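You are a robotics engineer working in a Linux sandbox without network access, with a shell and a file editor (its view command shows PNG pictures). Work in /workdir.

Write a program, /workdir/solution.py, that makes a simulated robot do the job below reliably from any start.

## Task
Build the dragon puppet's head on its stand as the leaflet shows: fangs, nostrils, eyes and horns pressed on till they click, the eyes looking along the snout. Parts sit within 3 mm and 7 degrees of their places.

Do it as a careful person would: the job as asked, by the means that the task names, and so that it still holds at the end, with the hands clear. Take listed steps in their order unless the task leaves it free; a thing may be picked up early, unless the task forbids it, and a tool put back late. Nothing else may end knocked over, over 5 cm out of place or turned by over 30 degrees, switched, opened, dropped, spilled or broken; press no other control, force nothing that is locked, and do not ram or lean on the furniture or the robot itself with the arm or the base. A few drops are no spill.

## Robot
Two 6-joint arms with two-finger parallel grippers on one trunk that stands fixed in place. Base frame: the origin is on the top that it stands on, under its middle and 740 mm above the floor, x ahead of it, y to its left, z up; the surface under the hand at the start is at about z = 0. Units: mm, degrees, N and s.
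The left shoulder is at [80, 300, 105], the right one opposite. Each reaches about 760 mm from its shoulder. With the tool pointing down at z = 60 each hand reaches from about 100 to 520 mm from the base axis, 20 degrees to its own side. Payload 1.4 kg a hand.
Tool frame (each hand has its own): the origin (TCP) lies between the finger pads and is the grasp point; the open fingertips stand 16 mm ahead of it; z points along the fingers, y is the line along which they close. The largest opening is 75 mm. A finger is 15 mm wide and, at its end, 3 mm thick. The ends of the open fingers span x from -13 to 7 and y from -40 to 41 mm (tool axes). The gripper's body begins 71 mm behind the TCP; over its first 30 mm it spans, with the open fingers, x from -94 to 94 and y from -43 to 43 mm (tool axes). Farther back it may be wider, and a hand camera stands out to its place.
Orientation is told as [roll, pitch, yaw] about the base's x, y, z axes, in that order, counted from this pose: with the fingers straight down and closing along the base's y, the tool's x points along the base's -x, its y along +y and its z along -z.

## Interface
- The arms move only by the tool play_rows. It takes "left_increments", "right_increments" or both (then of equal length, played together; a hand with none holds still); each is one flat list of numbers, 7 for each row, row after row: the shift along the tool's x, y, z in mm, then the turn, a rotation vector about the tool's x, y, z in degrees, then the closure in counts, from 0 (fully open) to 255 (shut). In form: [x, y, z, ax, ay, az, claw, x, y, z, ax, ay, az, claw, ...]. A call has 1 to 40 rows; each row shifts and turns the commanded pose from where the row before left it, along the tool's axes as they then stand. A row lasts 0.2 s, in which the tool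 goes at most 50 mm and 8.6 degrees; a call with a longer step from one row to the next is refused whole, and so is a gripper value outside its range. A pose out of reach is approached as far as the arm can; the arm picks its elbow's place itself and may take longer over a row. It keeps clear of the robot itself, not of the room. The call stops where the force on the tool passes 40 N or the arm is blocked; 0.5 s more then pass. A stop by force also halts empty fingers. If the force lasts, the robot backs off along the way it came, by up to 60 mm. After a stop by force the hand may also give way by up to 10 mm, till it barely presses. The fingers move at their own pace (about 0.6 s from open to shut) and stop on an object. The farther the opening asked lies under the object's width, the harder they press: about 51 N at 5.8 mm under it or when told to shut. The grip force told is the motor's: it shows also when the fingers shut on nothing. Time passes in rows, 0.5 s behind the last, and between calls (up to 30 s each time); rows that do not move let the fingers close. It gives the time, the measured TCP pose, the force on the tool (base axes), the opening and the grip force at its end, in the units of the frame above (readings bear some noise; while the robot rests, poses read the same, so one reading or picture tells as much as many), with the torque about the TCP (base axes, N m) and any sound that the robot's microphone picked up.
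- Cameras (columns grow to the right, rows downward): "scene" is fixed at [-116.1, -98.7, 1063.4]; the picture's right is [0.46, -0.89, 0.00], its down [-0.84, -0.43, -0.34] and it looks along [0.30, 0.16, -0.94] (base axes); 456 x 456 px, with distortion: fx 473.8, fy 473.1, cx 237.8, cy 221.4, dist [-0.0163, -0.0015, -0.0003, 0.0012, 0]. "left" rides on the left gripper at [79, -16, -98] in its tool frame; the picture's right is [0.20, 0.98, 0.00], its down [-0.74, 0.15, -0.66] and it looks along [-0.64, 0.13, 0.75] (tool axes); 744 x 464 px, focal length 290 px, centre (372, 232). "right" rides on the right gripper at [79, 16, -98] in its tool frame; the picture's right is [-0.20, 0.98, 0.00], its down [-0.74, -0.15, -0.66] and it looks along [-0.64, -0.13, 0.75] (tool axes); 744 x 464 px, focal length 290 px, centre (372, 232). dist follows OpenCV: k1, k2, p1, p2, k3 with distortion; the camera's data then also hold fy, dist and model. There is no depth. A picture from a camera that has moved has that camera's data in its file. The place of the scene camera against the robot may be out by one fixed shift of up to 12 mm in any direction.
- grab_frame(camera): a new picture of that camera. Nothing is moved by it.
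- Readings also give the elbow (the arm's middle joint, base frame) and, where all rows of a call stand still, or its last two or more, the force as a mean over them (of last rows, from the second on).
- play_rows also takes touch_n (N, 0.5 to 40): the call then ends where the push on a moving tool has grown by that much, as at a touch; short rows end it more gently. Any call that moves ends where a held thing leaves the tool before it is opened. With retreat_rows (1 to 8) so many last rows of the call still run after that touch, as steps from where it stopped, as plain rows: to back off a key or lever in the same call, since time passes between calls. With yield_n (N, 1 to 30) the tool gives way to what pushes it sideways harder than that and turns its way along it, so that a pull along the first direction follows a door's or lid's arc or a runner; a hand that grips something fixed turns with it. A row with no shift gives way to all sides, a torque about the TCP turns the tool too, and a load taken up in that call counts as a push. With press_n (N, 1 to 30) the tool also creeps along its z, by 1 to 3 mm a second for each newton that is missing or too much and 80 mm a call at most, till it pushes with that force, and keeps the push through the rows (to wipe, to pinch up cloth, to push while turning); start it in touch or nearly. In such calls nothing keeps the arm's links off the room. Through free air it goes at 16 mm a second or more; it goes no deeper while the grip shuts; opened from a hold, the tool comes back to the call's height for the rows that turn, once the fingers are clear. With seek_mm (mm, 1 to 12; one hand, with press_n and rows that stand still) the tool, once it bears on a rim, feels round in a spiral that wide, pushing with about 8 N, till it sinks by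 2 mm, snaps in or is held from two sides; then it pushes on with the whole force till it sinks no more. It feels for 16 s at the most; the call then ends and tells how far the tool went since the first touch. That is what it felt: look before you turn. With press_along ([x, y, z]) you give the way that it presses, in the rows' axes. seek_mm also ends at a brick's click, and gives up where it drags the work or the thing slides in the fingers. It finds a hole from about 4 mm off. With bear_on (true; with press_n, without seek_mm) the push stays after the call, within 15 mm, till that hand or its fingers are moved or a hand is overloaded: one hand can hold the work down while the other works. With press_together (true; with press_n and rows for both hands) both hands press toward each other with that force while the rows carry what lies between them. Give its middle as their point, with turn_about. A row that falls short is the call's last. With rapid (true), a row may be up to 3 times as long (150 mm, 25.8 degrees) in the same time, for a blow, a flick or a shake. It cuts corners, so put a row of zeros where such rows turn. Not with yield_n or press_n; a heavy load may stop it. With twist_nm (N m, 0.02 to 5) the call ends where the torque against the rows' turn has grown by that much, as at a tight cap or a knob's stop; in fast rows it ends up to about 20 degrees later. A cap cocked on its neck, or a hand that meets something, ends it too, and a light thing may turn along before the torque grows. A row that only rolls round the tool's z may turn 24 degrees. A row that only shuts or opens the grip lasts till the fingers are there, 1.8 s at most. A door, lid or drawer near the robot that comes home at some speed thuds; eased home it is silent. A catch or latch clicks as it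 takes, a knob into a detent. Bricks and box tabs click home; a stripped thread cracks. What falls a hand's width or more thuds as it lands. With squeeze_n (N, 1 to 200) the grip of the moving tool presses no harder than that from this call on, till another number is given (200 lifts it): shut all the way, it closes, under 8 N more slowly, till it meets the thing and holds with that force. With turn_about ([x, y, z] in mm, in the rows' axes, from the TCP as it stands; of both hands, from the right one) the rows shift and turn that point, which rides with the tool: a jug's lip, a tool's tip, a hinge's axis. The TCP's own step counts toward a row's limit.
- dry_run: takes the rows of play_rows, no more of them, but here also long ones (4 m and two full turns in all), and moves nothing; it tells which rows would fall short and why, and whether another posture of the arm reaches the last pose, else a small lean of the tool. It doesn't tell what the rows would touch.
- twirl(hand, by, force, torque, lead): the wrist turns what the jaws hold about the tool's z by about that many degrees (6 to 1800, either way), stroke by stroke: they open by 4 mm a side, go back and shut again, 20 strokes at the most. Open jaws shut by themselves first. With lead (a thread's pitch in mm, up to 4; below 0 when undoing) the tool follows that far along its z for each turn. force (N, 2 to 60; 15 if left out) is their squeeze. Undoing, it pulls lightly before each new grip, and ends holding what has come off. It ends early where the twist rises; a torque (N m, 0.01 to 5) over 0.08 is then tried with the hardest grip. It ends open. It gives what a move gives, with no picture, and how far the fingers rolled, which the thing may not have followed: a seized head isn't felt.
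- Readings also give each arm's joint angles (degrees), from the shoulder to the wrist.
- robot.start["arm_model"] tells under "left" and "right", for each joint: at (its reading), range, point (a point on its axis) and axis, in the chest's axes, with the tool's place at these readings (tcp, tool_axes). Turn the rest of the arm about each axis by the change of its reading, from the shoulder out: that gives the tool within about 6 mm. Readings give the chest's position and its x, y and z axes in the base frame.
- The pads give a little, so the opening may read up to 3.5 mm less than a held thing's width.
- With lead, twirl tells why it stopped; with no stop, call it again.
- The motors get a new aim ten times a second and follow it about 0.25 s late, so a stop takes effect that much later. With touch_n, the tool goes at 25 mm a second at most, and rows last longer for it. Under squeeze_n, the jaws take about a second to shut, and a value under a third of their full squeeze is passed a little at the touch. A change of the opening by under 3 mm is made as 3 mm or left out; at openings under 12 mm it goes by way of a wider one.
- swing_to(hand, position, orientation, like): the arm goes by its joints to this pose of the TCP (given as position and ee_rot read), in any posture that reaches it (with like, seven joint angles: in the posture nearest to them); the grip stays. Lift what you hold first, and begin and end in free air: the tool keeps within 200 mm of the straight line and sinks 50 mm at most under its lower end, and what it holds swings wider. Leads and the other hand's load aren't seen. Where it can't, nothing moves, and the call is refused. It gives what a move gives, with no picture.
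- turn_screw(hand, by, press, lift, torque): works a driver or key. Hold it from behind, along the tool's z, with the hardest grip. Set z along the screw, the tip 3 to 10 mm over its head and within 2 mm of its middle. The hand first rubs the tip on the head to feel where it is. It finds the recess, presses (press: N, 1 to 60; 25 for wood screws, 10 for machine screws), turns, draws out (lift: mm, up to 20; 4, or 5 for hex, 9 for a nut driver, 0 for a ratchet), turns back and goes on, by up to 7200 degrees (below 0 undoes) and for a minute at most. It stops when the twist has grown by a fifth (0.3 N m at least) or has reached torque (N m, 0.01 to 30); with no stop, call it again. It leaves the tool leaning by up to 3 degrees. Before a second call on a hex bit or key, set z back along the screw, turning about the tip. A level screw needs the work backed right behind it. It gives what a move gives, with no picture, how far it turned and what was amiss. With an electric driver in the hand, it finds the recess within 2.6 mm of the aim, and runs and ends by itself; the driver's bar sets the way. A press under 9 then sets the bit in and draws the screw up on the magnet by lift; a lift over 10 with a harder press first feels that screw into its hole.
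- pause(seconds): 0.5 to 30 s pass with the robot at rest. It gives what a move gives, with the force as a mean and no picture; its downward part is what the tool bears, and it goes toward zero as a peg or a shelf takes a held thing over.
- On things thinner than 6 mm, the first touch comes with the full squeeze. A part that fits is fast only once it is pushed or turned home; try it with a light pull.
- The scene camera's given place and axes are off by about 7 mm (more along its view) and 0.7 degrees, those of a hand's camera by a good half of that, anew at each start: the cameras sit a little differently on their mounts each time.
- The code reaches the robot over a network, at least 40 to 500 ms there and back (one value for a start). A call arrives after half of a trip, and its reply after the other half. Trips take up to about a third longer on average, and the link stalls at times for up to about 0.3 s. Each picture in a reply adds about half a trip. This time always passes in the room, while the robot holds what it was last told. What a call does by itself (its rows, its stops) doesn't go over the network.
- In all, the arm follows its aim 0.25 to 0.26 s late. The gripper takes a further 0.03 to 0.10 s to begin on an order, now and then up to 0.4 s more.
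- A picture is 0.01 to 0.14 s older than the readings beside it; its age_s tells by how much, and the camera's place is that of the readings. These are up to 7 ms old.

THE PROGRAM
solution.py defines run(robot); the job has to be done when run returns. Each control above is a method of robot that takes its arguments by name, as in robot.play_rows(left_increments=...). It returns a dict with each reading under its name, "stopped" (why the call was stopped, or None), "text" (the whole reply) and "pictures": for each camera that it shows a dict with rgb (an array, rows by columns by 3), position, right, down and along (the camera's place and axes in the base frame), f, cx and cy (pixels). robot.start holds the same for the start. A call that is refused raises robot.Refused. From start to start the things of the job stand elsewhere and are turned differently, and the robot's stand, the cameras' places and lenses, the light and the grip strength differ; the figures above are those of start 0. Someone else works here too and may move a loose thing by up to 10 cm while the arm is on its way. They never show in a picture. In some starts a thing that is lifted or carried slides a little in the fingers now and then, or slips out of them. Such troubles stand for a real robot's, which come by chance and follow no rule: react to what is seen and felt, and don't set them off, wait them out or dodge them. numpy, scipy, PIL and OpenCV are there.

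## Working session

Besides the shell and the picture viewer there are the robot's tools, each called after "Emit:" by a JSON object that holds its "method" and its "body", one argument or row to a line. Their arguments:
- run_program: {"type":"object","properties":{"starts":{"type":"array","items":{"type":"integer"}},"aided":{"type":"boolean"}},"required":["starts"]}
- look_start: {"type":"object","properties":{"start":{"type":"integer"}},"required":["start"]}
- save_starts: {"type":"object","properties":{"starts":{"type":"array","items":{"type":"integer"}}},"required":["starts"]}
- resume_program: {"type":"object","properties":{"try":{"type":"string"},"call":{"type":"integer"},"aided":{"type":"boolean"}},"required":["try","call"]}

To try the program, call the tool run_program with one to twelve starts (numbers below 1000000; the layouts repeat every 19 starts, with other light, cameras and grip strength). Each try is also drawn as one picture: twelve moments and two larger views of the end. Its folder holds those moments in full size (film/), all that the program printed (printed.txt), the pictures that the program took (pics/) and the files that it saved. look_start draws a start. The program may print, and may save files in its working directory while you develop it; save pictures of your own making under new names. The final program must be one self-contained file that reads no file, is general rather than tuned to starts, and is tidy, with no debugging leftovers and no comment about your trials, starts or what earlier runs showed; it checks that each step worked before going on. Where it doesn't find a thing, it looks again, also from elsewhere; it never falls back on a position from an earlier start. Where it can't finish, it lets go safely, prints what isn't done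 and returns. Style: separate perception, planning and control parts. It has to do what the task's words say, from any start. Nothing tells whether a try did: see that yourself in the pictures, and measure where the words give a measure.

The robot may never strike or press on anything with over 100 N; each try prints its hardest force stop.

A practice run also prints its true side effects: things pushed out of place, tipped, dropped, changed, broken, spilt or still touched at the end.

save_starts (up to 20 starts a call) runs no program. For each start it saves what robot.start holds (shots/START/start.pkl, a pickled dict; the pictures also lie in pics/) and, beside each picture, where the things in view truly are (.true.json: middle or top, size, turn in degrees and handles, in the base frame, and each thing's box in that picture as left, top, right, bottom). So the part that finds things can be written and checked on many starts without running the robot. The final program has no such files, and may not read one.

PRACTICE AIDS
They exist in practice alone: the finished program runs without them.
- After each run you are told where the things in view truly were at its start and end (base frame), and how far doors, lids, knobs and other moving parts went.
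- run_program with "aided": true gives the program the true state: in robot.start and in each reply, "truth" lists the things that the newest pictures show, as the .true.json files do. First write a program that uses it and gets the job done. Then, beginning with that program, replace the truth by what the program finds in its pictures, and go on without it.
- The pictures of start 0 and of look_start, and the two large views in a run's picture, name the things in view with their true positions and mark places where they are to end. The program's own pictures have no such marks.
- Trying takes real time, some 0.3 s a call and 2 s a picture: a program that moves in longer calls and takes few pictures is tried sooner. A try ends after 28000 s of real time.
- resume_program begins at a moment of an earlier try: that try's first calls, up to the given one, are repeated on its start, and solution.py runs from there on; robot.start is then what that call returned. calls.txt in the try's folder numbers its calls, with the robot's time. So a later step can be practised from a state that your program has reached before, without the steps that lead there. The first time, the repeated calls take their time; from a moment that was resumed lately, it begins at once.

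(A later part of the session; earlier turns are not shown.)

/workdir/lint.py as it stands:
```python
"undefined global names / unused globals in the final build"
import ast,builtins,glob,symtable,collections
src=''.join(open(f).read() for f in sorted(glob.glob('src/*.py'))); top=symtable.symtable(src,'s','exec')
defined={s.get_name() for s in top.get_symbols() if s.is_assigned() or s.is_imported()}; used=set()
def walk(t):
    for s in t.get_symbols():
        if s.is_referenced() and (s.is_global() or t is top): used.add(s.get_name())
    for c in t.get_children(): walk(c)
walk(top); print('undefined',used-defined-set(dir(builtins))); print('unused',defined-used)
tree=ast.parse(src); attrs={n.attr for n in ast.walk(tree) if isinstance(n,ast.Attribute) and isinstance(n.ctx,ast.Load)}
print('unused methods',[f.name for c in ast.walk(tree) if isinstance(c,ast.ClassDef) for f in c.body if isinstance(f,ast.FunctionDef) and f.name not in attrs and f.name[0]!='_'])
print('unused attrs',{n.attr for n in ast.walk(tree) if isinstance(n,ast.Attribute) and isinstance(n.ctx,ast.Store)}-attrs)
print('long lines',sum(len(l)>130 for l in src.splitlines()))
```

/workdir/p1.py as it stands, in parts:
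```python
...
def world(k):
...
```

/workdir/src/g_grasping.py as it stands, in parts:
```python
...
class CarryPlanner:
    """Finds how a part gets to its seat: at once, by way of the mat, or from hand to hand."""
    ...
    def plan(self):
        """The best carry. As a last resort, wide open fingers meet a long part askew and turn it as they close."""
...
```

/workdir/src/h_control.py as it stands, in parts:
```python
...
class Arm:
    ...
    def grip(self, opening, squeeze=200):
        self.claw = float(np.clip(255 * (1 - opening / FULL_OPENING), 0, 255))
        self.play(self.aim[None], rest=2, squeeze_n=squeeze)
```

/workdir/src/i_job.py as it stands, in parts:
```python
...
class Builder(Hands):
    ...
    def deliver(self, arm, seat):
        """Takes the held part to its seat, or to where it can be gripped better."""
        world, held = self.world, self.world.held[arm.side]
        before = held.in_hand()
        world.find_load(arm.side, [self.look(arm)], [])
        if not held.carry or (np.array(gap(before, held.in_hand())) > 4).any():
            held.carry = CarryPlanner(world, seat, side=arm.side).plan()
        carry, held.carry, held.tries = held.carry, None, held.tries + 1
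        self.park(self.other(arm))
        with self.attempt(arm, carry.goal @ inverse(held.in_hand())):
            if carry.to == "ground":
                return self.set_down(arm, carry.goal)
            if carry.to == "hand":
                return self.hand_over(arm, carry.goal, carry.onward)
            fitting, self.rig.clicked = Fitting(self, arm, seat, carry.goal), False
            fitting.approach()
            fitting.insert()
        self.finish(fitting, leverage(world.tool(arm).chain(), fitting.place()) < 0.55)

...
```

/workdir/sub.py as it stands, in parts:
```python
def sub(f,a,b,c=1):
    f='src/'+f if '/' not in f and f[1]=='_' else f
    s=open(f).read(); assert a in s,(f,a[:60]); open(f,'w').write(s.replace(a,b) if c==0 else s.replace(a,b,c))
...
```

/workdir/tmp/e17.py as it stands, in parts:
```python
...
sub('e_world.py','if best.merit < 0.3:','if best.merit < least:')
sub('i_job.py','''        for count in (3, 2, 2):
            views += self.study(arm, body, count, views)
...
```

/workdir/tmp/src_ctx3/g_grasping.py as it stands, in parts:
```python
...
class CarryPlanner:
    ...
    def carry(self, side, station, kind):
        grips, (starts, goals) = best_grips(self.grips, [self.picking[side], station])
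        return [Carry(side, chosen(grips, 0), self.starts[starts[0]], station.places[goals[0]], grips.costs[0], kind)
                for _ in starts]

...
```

```bash
cd /workdir && cat > tmp/e18.py <<'E'
from sub import *
sub('i_job.py','''            held.carry = CarryPlanner(world, seat, side=arm.side).plan()
''','''            meant, held.carry = held.carry, CarryPlanner(world, seat, side=arm.side).plan()
            if meant and meant.to != held.carry.to:
                world.mishaps[arm.side].append(meant.goal @ meant.grip.tools)
''')
E
PYTHONPATH=.:$PYTHONPATH python3 tmp/e18.py; cat src/a_geometry.py
```

```text
"""Builds the dragon puppet's head on its stand with two arms.

Parts of the program, in order: geometry and kinematics, the kit's shapes,
perception, planning, control, and the job itself. Units are mm, degrees, N.
"""
import collections
import contextlib
import functools
import itertools
import math
import re

import cv2
import numpy as np
from scipy.spatial import ConvexHull, cKDTree
from scipy.spatial.transform import Rotation

# ======================================================================
# Geometry and kinematics
# ======================================================================

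X, Y, Z = np.eye(3)
SIDES = ("left", "right")
SIGN = {"left": 1, "right": -1}
OTHER = {"left": "right", "right": "left"}
RANDOM = np.random.default_rng(0)
TOOL_DOWN = np.diag([-1.0, 1.0, -1.0])

ARM_BASE = np.array([60.0, 300.0, 105.0])
SHOULDER, UPPER_ARM, FOREARM, WRIST, HAND, TCP_OFFSET = 20.0, 264.0, 252.25, 74.0, 166.3, 44.0
ELBOW_BEND = 13.77
JOINT_LOW = np.array([-100.0, -88.0, 33.0, -88.0, 10.0, -118.0])
JOINT_HIGH = np.array([100.0, 118.0, 175.0, 88.0, 170.0, 118.0])
STIFFNESS = np.radians([80.0, 80.0, 80.0, 10.0, 10.0, 10.0])


class Trouble(Exception):
    """A step did not come off and has to be tried anew or given up."""


class NoWay(Trouble):
    """No way was found to where an arm should go."""


class NoGrip(Trouble):
    """A part cannot be gripped as it lies."""


class NotFound(Trouble):
    """A part is nowhere to be seen."""


class OutOfReach(Trouble):
    """The robot would not take an arm all the way."""


class Blocked(Trouble):
    """An arm has met something on its way."""


def unit(v):
    v = np.asarray(v, float)
    return v / np.maximum(np.linalg.norm(v, axis=-1, keepdims=True), 1e-12)


def norm(v):
    return np.linalg.norm(v, axis=-1)


def turn(vector):
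    """Rotation matrix of a rotation vector in degrees."""
    return cv2.Rodrigues(np.radians(np.asarray(vector, float)))[0]


def turn_vector(rotation):
    return Rotation.from_matrix(rotation[..., :3, :3]).as_rotvec(degrees=True)


def angle_between(a, b):
    return math.degrees(math.acos(np.clip(unit(a) @ unit(b), -1, 1)))


def turn_onto(a, b):
    """Smallest rotation that takes direction a to direction b."""
    axis = np.cross(a, b)
    if norm(axis) < 1e-9:
        axis = np.cross(a, X if abs(unit(a)[0]) < 0.9 else Y)
    return turn(unit(axis) * angle_between(a, b))


def pose(rotation=None, position=(0, 0, 0)):
    out = np.eye(4)
    if rotation is not None:
        out[:3, :3] = rotation
    out[:3, 3] = position
    return out


def shifted(frame, shift):
    return pose(frame[:3, :3], frame[:3, 3] + shift)


def turned_about(frame, rotation, point):
    return pose(rotation @ frame[:3, :3], point + rotation @ (frame[:3, 3] - point))


def inverse(frame):
    return pose(frame[:3, :3].T, -frame[:3, :3].T @ frame[:3, 3])


def apply(frame, points):
    return np.asarray(points, float) @ frame[:3, :3].T + frame[:3, 3]


def blend(a, b, share):
    rotation = a[:3, :3] @ turn(turn_vector(a[:3, :3].T @ b[:3, :3]) * share)
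    return pose(rotation, a[:3, 3] + (b[:3, 3] - a[:3, 3]) * share)


def gap(a, b):
    """Distance and angle between two poses."""
    return norm(a[:3, 3] - b[:3, 3]), norm(turn_vector(a[:3, :3].T @ b[:3, :3]))


def arm_base(side):
    return ARM_BASE * [1, SIGN[side], 1]


def forward(side, joints):
    """Tool poses, and points and axes of the six joints, for joint angles of shape (..., 6)."""
    s = SIGN[side]
    q = np.radians(joints)[..., None]
    heading = -s * q[..., 0, :]
    out = np.cos(heading) * X + np.sin(heading) * Y
    across = np.cos(heading) * Y - np.sin(heading) * X

    def leaning(angle):
        return np.sin(angle) * out + np.cos(angle) * Z

    pitch = q[..., 1, :] + q[..., 2, :] + q[..., 3, :]
    base = arm_base(side) + 0 * out
    shoulder = base + SHOULDER * out
    elbow = shoulder + UPPER_ARM * leaning(q[..., 1, :])
    wrist = elbow + FOREARM * leaning(q[..., 1, :] + q[..., 2, :] - math.radians(ELBOW_BEND))
    hand = wrist + WRIST * leaning(pitch)
    swing, roll = s * (q[..., 4, :] - math.pi / 2), -s * q[..., 5, :]
    hinge = leaning(pitch + math.pi / 2)
    z = np.cos(swing) * leaning(pitch) + np.sin(swing) * across
    sideways = np.cos(swing) * across - np.sin(swing) * leaning(pitch)
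    x = np.cos(roll) * hinge + np.sin(roll) * sideways
    y = np.cos(roll) * sideways - np.sin(roll) * hinge
    tool = np.zeros(out.shape[:-1] + (4, 4))
    tool[..., :3, :] = np.stack([x, y, z, hand + HAND * z + TCP_OFFSET * x], -1)
    tool[..., 3, 3] = 1
    points = np.stack([base, shoulder, elbow, wrist, hand, hand], -2)
    axes = np.stack([-s * Z + 0 * out, across, across, across, -s * hinge, -s * z], -2)
    return tool, points, axes


def backward(side, tool):
    """Joint angles for tool poses of shape (..., 4, 4); out of reach, the elbow comes out straight."""
    s = SIGN[side]
    x, z = tool[..., :3, 0], tool[..., :3, 2]
    hand = tool[..., :3, 3] - HAND * z - TCP_OFFSET * x - arm_base(side)
    heading = np.arctan2(hand[..., 1], hand[..., 0])
    cos, sin = np.cos(heading), np.sin(heading)
    z_out, z_across = z[..., 0] * cos + z[..., 1] * sin, z[..., 1] * cos - z[..., 0] * sin
    x_out, x_across = x[..., 0] * cos + x[..., 1] * sin, x[..., 1] * cos - x[..., 0] * sin
    swing = np.arcsin(np.clip(z_across, -1, 1))
    pitch = np.arctan2(z_out, z[..., 2]) % (2 * math.pi)
    x_along = x_out * np.sin(pitch) + x[..., 2] * np.cos(pitch)
    roll = np.arctan2(np.cos(swing) * x_across - np.sin(swing) * x_along,
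                      x_out * np.cos(pitch) - x[..., 2] * np.sin(pitch))
    reach = np.hypot(hand[..., 0], hand[..., 1]) - SHOULDER - WRIST * np.sin(pitch)
    height = hand[..., 2] - WRIST * np.cos(pitch)
    bend = np.arccos(np.clip((reach ** 2 + height ** 2 - UPPER_ARM ** 2 - FOREARM ** 2)
                             / (2 * UPPER_ARM * FOREARM), -1, 1))
    shoulder = np.arctan2(reach, height) - np.arctan2(FOREARM * np.sin(bend), UPPER_ARM + FOREARM * np.cos(bend))
    elbow = bend + math.radians(ELBOW_BEND)
    return np.degrees(np.stack([-s * heading, shoulder, elbow, pitch - shoulder - elbow,
                                math.pi / 2 + s * swing, -s * roll], -1))


def joint_margin(joints):
    return np.minimum(joints - JOINT_LOW, JOINT_HIGH - joints).min(-1)


def joint_torques(chain, point, force):
    """Torques (N m) that a force at a point of the tool puts on the joints."""
    _, points, axes = chain
    lever = np.asarray(point)[..., None, :] - points
    return (np.cross(lever, np.asarray(force)[..., None, :]) * axes).sum(-1) / 1000


def weight_torques(side, joints):
    """Torques (N m) of the arm's own weight."""
    tool, points, axes = forward(side, joints)
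    _, shoulder, elbow, wrist, hand, _ = np.moveaxis(points, -2, 0)
    camera = tool[..., :3, 3] + tool[..., :3, :3] @ [79.0, 0.0, -98.0]
    masses = ((1.0, (shoulder + 2 * elbow) / 3, 2), (1.0, (elbow + 2 * wrist) / 3, 3), (0.4, hand, 4),
              (0.7, hand + 70 * tool[..., :3, 2], 6), (0.08, camera, 6))
    total = 0
    for mass, centre, joints_before in masses:
        torque = (np.cross(centre[..., None, :] - points, -Z) * axes).sum(-1)
        total = total + mass * 9.81e-3 * torque * (np.arange(6) < joints_before)
    return total


def frames_along(z, towards):
    """Rotations with the given z axes whose x axes lie as near as can be to towards."""
    z = unit(z)
    y = unit(np.cross(z, towards))
    return np.stack([np.cross(y, z), y, np.broadcast_to(z, y.shape)], -1)


def poses(rotations, positions):
    out = np.zeros(np.broadcast_shapes(rotations.shape[:-2], np.shape(positions)[:-1]) + (4, 4))
    out[..., :3, :3], out[..., :3, 3], out[..., 3, 3] = rotations, positions, 1
    return out


def moved_by(frames, shifts):
    return poses(frames[..., :3, :3], frames[..., :3, 3] + shifts)


def turns_about(axis, angles):
    return Rotation.from_rotvec(np.asarray(angles, float)[:, None] * axis, degrees=True).as_matrix()
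```

```bash
cd /workdir && sed -n 150,300p src/f_space.py; python3 lint.py; awk 'length>125{print FILENAME":"FNR": "length}' src/*.py
```

```text
            path = trace(new) + trace(met)[-2::-1]
            return shortened(path if attempt % 2 == 0 else path[::-1], clear)
    raise NoWay("no clear path")


def shortened(path, clear):
    out, index = [path[0]], 0
    while index < len(path) - 1:
        index = next(k for k in range(len(path) - 1, index, -1) if k == index + 1 or clear(path[index], path[k]))
        out.append(path[index])
    return out


def raised(space, joints, opening, load, room):
    """The posture straight above at which the hand and its load pass over what lies about, and their height."""
    tool = space.errors.chain_at(joints)[0]
    lowest = apply(tool, np.vstack([hand_balls(space.errors.side, opening), load])[:, :3])[:, 2].min()
    rises = np.linspace(0, max(CRUISE - lowest, 0), 9)
    postures = space.errors.joints_for(moved_by(tool, rises[:, None] * Z))
    gaps = space.clearance(postures, opening, load)
    clear = reachable(postures, 1) & (gaps > np.minimum(gaps[0] - 0.5 + 0.05 * rises, room))
    last = int(np.cumprod(clear[1:]).sum())
    return postures[last] if rises[last] > 1 else joints, lowest + rises[last]


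def high_path(space, start, goal, opening, load, room):
    """A clear path that keeps high over the table, where things may lie that are not known."""
    if not reachable(goal, -4) or space.clearance(goal, opening, load)[0] < -1:
        raise NoWay("there is no room at the goal")
    if stretch(start, goal) < 90:
        return find_path(space, start, goal, opening, load, room)
    ends, heights = zip(*(raised(space, joints, opening, load, room) for joints in (start, goal)))
    floor = Shape([Hull(block(150, 900, -900, 900, -50, min(*heights, CRUISE) - room - 10))])
    higher = Space(space.errors, space.bodies + [fixed("unknown", floor, np.eye(4))])
    if (higher.clearance(ends, opening, load) > np.minimum(space.clearance(ends, opening, load), room) - 0.5).all():
        space = higher
    path = [start] + find_path(space, *ends, opening, load, room) + [goal]
    return [start] + [joints for before, joints in zip(path, path[1:]) if joints is not before]


def way_out(space, start, opening, load):
    """A posture near by with more room round it, for an arm that is hemmed in."""
    steps = 30 * unit(RANDOM.normal(size=(150, 6))) / LEVERS
    gaps = sum(space.clearance(start + share * steps, opening, load) / share for share in (0.25, 0.5, 1))
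    return start + steps[np.argmax(gaps + 10 * np.minimum(joint_margin(start + steps), 2))]


def reachable(joints, margin=3.0):
    return joint_margin(joints) > margin


def viewpoints(errors, targets, distances, flattest, count=12000):
    """Joint readings at which the hand's camera has one of the targets in the open part of its picture."""
    rise = RANDOM.uniform(math.sin(math.radians(flattest)), 1, count)
    bearing = RANDOM.uniform(0, 2 * math.pi, count)
    back = np.c_[np.sqrt(1 - rise ** 2)[:, None] * np.c_[np.cos(bearing), np.sin(bearing)], rise]
    ray = np.c_[RANDOM.uniform(-0.55, 0.55, count), RANDOM.uniform(-0.55, -0.3, count), np.ones(count)]
    axes = frames_along(-back, RANDOM.normal(size=(count, 3))) @ frames_along(ray, X).transpose(0, 2, 1)
    eyes = targets[RANDOM.integers(len(targets), size=count)] + back * RANDOM.uniform(*distances, count)[:, None]
    cameras = poses(axes, eyes)
    joints = errors.joints_for(cameras @ inverse(errors.mount))
    good = reachable(joints, 4)
    return joints[good], cameras[good]


def in_open_view(cameras, points):
    """For each camera and point, whether it lies in the part of the picture that the hand leaves open."""
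    local = (points - cameras[:, None, :3, 3]) @ cameras[:, :3, :3]
    across, down = (local[..., k] / np.maximum(local[..., 2], 1) for k in (0, 1))
    return (local[..., 2] > 40) & (np.abs(across) < 1.2) & (down > -0.74) & (down < np.maximum(-0.2, np.abs(across) - 0.62))


def covering_views(spaces, cells, distances, times, most, room, seen_from=()):
    """A few postures (side, joints) from which each of the cells is seen the given number of times."""
    options = []
    for side, space in spaces.items():
        joints, cameras = (found[:350] for found in viewpoints(space.errors, cells, distances, 45))
        good = space.clearance(joints, 75) > room
        options += [(side, *pair) for pair in zip(joints[good], cameras[good])]
    if not options:
        return []
    cameras = np.array([option[2] for option in options])
    sight = cameras[:, None, :3, 3] - cells
    worth = in_open_view(cameras, cells) * (unit(sight)[..., 2] > 0.5) * np.clip(2.6 - 1.6 * norm(sight) / distances[1], 0, 1)
    placed = [(body.shape, body.pose()) for body in seen_from]
    if placed:
        for row, camera in zip(worth, cameras):
            shown = np.nonzero(row)[0]
            row[shown[hidden(camera[:3, 3], cells[shown], placed)]] = 0
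    count, chosen = np.zeros(len(cells)), []
    while len(chosen) < most:
        gain = worth @ np.clip(times - count, 0, None) ** 2
        best = gain.argmax()
        if gain[best] < 0.004 * len(cells):
            break
        chosen.append(options[best][:2])
        count += worth[best]
        alike = (unit(sight) * unit(sight[best])).sum(-1)
        worth = worth * np.where(worth[best] > 0, np.clip((1 - alike) / 0.1, 0, 1), 1)
    return chosen


def telling(view, bodies, placed, origin):
    """What a view tells of a common turn (radians, about origin) and shift of the bodies: an information matrix."""
    total = np.zeros((6, 6))
    for body in bodies:
        outline = Outline(view, body, placed, spacing=4.0, most=90)
        if len(outline.local):
            outline.targets = outline.pixels
            rows = outline.misfit()[1]
            rows[:, :3] -= np.cross(origin, rows[:, 3:])
            total += rows.T @ rows / 0.5 ** 2 / (1 + len(rows) / 30)
    return total


def telling_views(space, opening, part, anchors, around, count, taken=(), room=ROOMY):
    """Postures from which an arm's camera tells most about where a part lies against the anchors.

    around lists all bodies that may be in the way, and taken the views that there are already.
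    """
    errors, shape = space.errors, part.shape
    keys = apply(part.pose(), shape.points[shape.points[:, 2] < 12] if anchors else shape.points)
    origin = keys.mean(0)
    levers = np.concatenate([np.cross(np.eye(3), (keys - origin)[:, None]), np.tile(np.eye(3), (len(keys), 1, 1))], 1)
    worth = (levers @ levers.transpose(0, 2, 1)).mean(0) + np.diag([40.0] * 3 + [0.0] * 3)
    placed = [(body.shape, body.pose()) for body in around]

    def gain(view, placed):
        own = telling(view, [part], placed, origin)
        rest = telling(view, anchors, placed, origin) + np.diag([0.004 ** -2] * 3 + [0.7 ** -2] * 3)
        return own - own @ np.linalg.solve(own + rest, own)

    known = np.diag([0.08 ** -2] * 3 + [3.0 ** -2] * 3)
    known = known + sum(gain(view, [(body.shape, body.pose()) for body in view.bodies]) for view in taken)
    near = 95 + 0.4 * shape.radius
    joints, cameras = (found[:700] for found in viewpoints(errors, origin[None], (near, near + 130), 8, 20000))
    clear = np.nonzero(space.clearance(joints, opening) > room)[0][:70]
    gains = []
    for camera in cameras[clear]:
        hand = hand_bodies(Frame(camera @ inverse(errors.mount)), opening)
        gains.append(gain(View(BLANK, 290.0, (372, 232), Frame(camera)), placed + [(body.shape, body.pose()) for body in hand]))
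    postures = []
    while gains and len(postures) < count:
        best = int(np.argmin([np.trace(worth @ np.linalg.inv(known + each)) for each in gains]))
        postures.append(joints[clear[best]])
        known = known + gains[best]
        apart = norm(cameras[clear, :3, 3] - cameras[clear[best], :3, 3]) > 50
        clear, gains = clear[apart], list(itertools.compress(gains, apart))
    return postures
undefined set()
unused {'finger_shape', 'run'}
unused methods []
unused attrs set()
long lines 12
src/c_kit.py:80: 127
src/c_kit.py:121: 129
src/c_kit.py:214: 129
src/c_kit.py:224: 141
src/d_fitting.py:92: 155
src/d_fitting.py:257: 128
src/d_fitting.py:258: 137
src/e_world.py:215: 126
src/e_world.py:264: 134
src/e_world.py:304: 136
src/e_world.py:339: 129
src/e_world.py:385: 126
src/e_world.py:449: 126
src/e_world.py:475: 127
src/e_world.py:482: 133
src/f_space.py:233: 126
src/f_space.py:290: 128
src/g_grasping.py:13: 129
src/g_grasping.py:83: 128
src/g_grasping.py:139: 135
src/g_grasping.py:317: 127
src/g_grasping.py:323: 126
src/g_grasping.py:409: 131
src/g_grasping.py:420: 134
src/g_grasping.py:428: 128
src/g_grasping.py:440: 131
src/g_grasping.py:456: 133
src/h_control.py:11: 126
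src/h_control.py:103: 127
src/i_job.py:111: 137
src/i_job.py:218: 128
```

```bash
cd /workdir && ls && wc -l src/*.py && cat build.sh && awk 'length>125 {print FILENAME": "FNR": "length}' src/*.py && grep -n 'print(' src/*.py
```

```text
__pycache__
al.py
an1.py
an2.py
an3.py
build.sh
ck.py
col0.py
crop.py
dev.py
devlog.py
dv.py
e1.py
fit1.py
fit2.py
fit3.py
gen.py
gen2.py
kin.py
lg.py
lib0.py
lint.py
main0.py
mont.py
near.py
ortho.py
ov.py
p1.py
p2.py
p3.py
p4.py
p5.py
pc.py
pfit.py
pics
pkit.py
q1.py
rp.py
runs
s1.py
s2.py
s3.py
s4.py
s5.py
s6.py
s7.py
seg.py
sfm1.py
sfm2.py
shots
sim0.py
sl.py
solution.py
src
st.py
start0
sub.py
sv.py
t1.py
t2.py
t3.py
t4.py
tail_a.py
tail_b.py
tail_survey.py
tail_x.py
tmp
tr.py
v.py
x1.py
x2.py
x3.py
   227 src/a_geometry.py
   149 src/b_solids.py
   251 src/c_kit.py
   407 src/d_fitting.py
   253 src/d_search.py
   493 src/e_world.py
   298 src/f_space.py
   456 src/g_grasping.py
   196 src/h_control.py
   666 src/i_job.py
  3396 total
#!/bin/sh
# usage: build.sh [tail [checkpoint.bin]]
if [ -z "$1" ]; then cat src/*.py > solution.py; else cat src/*.py devlog.py $1 > solution.py; fi
if [ -n "$2" ]; then echo "STATE='$(base64 -w0 $2)'" >> solution.py; fi
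python3 -m py_compile solution.py
src/c_kit.py: 80: 127
src/c_kit.py: 121: 129
src/c_kit.py: 214: 129
src/c_kit.py: 224: 141
src/d_fitting.py: 92: 155
src/d_fitting.py: 257: 128
src/d_fitting.py: 258: 137
src/e_world.py: 215: 126
src/e_world.py: 264: 134
src/e_world.py: 304: 136
src/e_world.py: 339: 129
src/e_world.py: 385: 126
src/e_world.py: 449: 126
src/e_world.py: 475: 127
src/e_world.py: 482: 133
src/f_space.py: 233: 126
src/f_space.py: 290: 128
src/g_grasping.py: 13: 129
src/g_grasping.py: 83: 128
src/g_grasping.py: 139: 135
src/g_grasping.py: 317: 127
src/g_grasping.py: 323: 126
src/g_grasping.py: 409: 131
src/g_grasping.py: 420: 134
src/g_grasping.py: 428: 128
src/g_grasping.py: 440: 131
src/g_grasping.py: 456: 133
src/h_control.py: 11: 126
src/h_control.py: 103: 127
src/i_job.py: 111: 137
src/i_job.py: 218: 128
src/e_world.py:264:        print("CHECK", seat.kind, round(merit, 2), body.frame.error.value.round(1), round(astray, 1), base.frame.error.value.round(1))
src/e_world.py:303:        print("FINAL", *[f"{body.kind}{merit * 100:.0f}" for body, merit in zip(small, merits)])
src/e_world.py:316:        print("REVIEW", *[f"{o.kind}{o.merit * 100:.0f}/{o.pose()[2, 2]:.1f}{'' if o.sure else '?'}" for o in options if o])
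src/i_job.py:588:            print(f"Trying anew: {trouble}.")
src/i_job.py:663:        print(f"Giving up: {trouble}.")
src/i_job.py:666:    print(f"Not done: {undone}." if undone else "The head is built.")
```

```bash
cd /workdir && cat tail_b.py
```

```text
import builtins,time
_T0=time.time(); _LIMIT=115*60; _F=[None]; _EV=[]
def print(*a,**k):
    if _F[0] is None: _F[0]=open('trace.txt','a')
    builtins.print(*a,**k,file=_F[0],flush=True)
def _wrap(cls,name,after=None,before=None):
    f=getattr(cls,name)
    def g(s,*a,**k):
        if before: before(s,*a)
        r=f(s,*a,**k)
        if after: after(s,r,*a)
        return r
    setattr(cls,name,g)
_B=[None]; _P=[]
def _show(f,tag):
    o=f.offset(); say(f.hands,' ',tag,o[:3,3].round(1),turn_vector(o).round(1),'F',f.arm.force.round(),'CLICK'*bool(f.clicked()))
def _plan(s,c,*a): say(_B[0],s.kind,c.side,c.to,round(c.cost,1),'lean',round(angle_between((c.start@c.grip.tools)[:3,2],-Z)),round(angle_between((c.goal@c.grip.tools)[:3,2],-Z)),'w',c.grip.widths,c.grip.openings,'at',c.start[:3,3].round(),'to',c.goal[:3,3].round())
_wrap(Fitting,'align',lambda f,r:_show(f,'aligned')); _wrap(Fitting,'lower',lambda f,r:_show(f,'lowered')); _wrap(Fitting,'wiggle',lambda f,r,h:_show(f,'wiggled'))
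_wrap(Fitting,'press',lambda f,r:(_show(f,'pressed'),print('    ',*_P),_P.clear()))
_wrap(Arm,'push',lambda s,r,*a:_P.append(f'{s.side[0]}{norm(s.force):.0f}@{forward(s.side,s.joints)[0][2,3]:.1f}'))
_wrap(CarryPlanner,'plan',_plan); _wrap(CarryPlanner,'plan_press',_plan)
_wrap(Hands,'nudge',before=lambda b,body,side,tool,shift:say(b,'NUDGE',body.kind,side,body.centre().round(),shift.round()))
_wrap(Builder,'sweep',lambda b,r,*a:say(b,'SWEPT',len(r)))
_wrap(World,'search',lambda w,r,*a:print('  missing',dict(w.missing())))
_wrap(World,'lose',lambda w,r,*a:say(_B[0],'LOST',a[0],a[1].round()))
def _heard(s,r,*a):
    if r.get('heard') and r['heard']!='snap' or r.get('stopped'): say(_B[0],'EVENT',r.get('heard'),r.get('stopped'))
_wrap(Rig,'call',_heard)
_bs=best_start
def best_start(views,bodies,error,*a,**k):
    e=error.expected.copy(); _bs(views,bodies,error,*a,**k)
    if not np.array_equal(e,error.expected): say(_B[0],'JUMP',bodies[0].kind,len(views),(error.expected-e).round(1))
_wrap(World,'find_load',lambda w,r,side,views,anchors:anchors and say(_B[0],'  found',np.round(r,2),w.held[side].error.value.round(1)))
_wrap(Fitting,'insert',lambda f,r:_show(f,'inserted'))
_wrap(World,'forget',lambda w,r,b:say(_B[0],'FORGET',b.kind))
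def _index(seat): return [i for i,s in enumerate(SEATS) if s is seat][0]
def _before(b,seat):
    checkpoint(b,f's{_index(seat)}')
    if time.time()-_T0>_LIMIT: raise TimeoutError('dev limit')
_wrap(Builder,'advance',before=_before)
_wrap(World,'find_gaze',lambda w,r,e,v:say(_B[0],'GAZE',r,round(e.spin,1),len(v)))
_wrap(World,'find_swing',lambda w,r,*a:say(_B[0],'SWING',round(r,1)))
_wrap(Fitting,'turn_true',lambda f,r:_show(f,'turned'))
_wrap(Arm,'cut_short',lambda a,r,*k:say(_B[0],'CUT',a.side,a.short_of(a.aim).round()))
_wrap(Fitting,'work_in',lambda f,r:_show(f,'worked'))
_wrap(Fitting,'press',before=lambda f:_P.clear())
_wrap(World,'refit_stand',lambda w,r,v:say(_B[0],'STAND',w.stand.pose()[:3,3].round(1),turn_vector(w.stand.pose()).round(1)))
_wrap(Arm,'start_afresh',lambda a,r:_B[0] and say(_B[0],'AFRESH',a.side))
_wrap(Arm,'may_go',lambda a,r,j:r or say(_B[0],'MAYNOT',a.side))
_mount=Builder.mount
def mount(b,seat):
    n=b.rig.robot.n; _EV.append(seat.kind.upper()+'!')
    _mount(b,seat); _EV[-1]=f'{seat.kind[:2]}{b.rig.robot.n-n}'
Builder.mount=mount
_survey=Builder.survey
Builder.survey=lambda b:b.world.stand is None and _survey(b)
def through(b):
    _B[0]=b
    try:
        try: b.build()
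        except Trouble as t: _EV.append(f'GAVE UP {t}')
        b.leave(); _EV.append('undone:'+','.join(s.kind for s in b.undone()))
    except Exception as e:
        _EV.append(repr(e)[:80]); raise
    finally: builtins.print(*_EV,f'{(time.time()-_T0)/60:.0f}min')
run=guarded(lambda b,extra:through(b))
```

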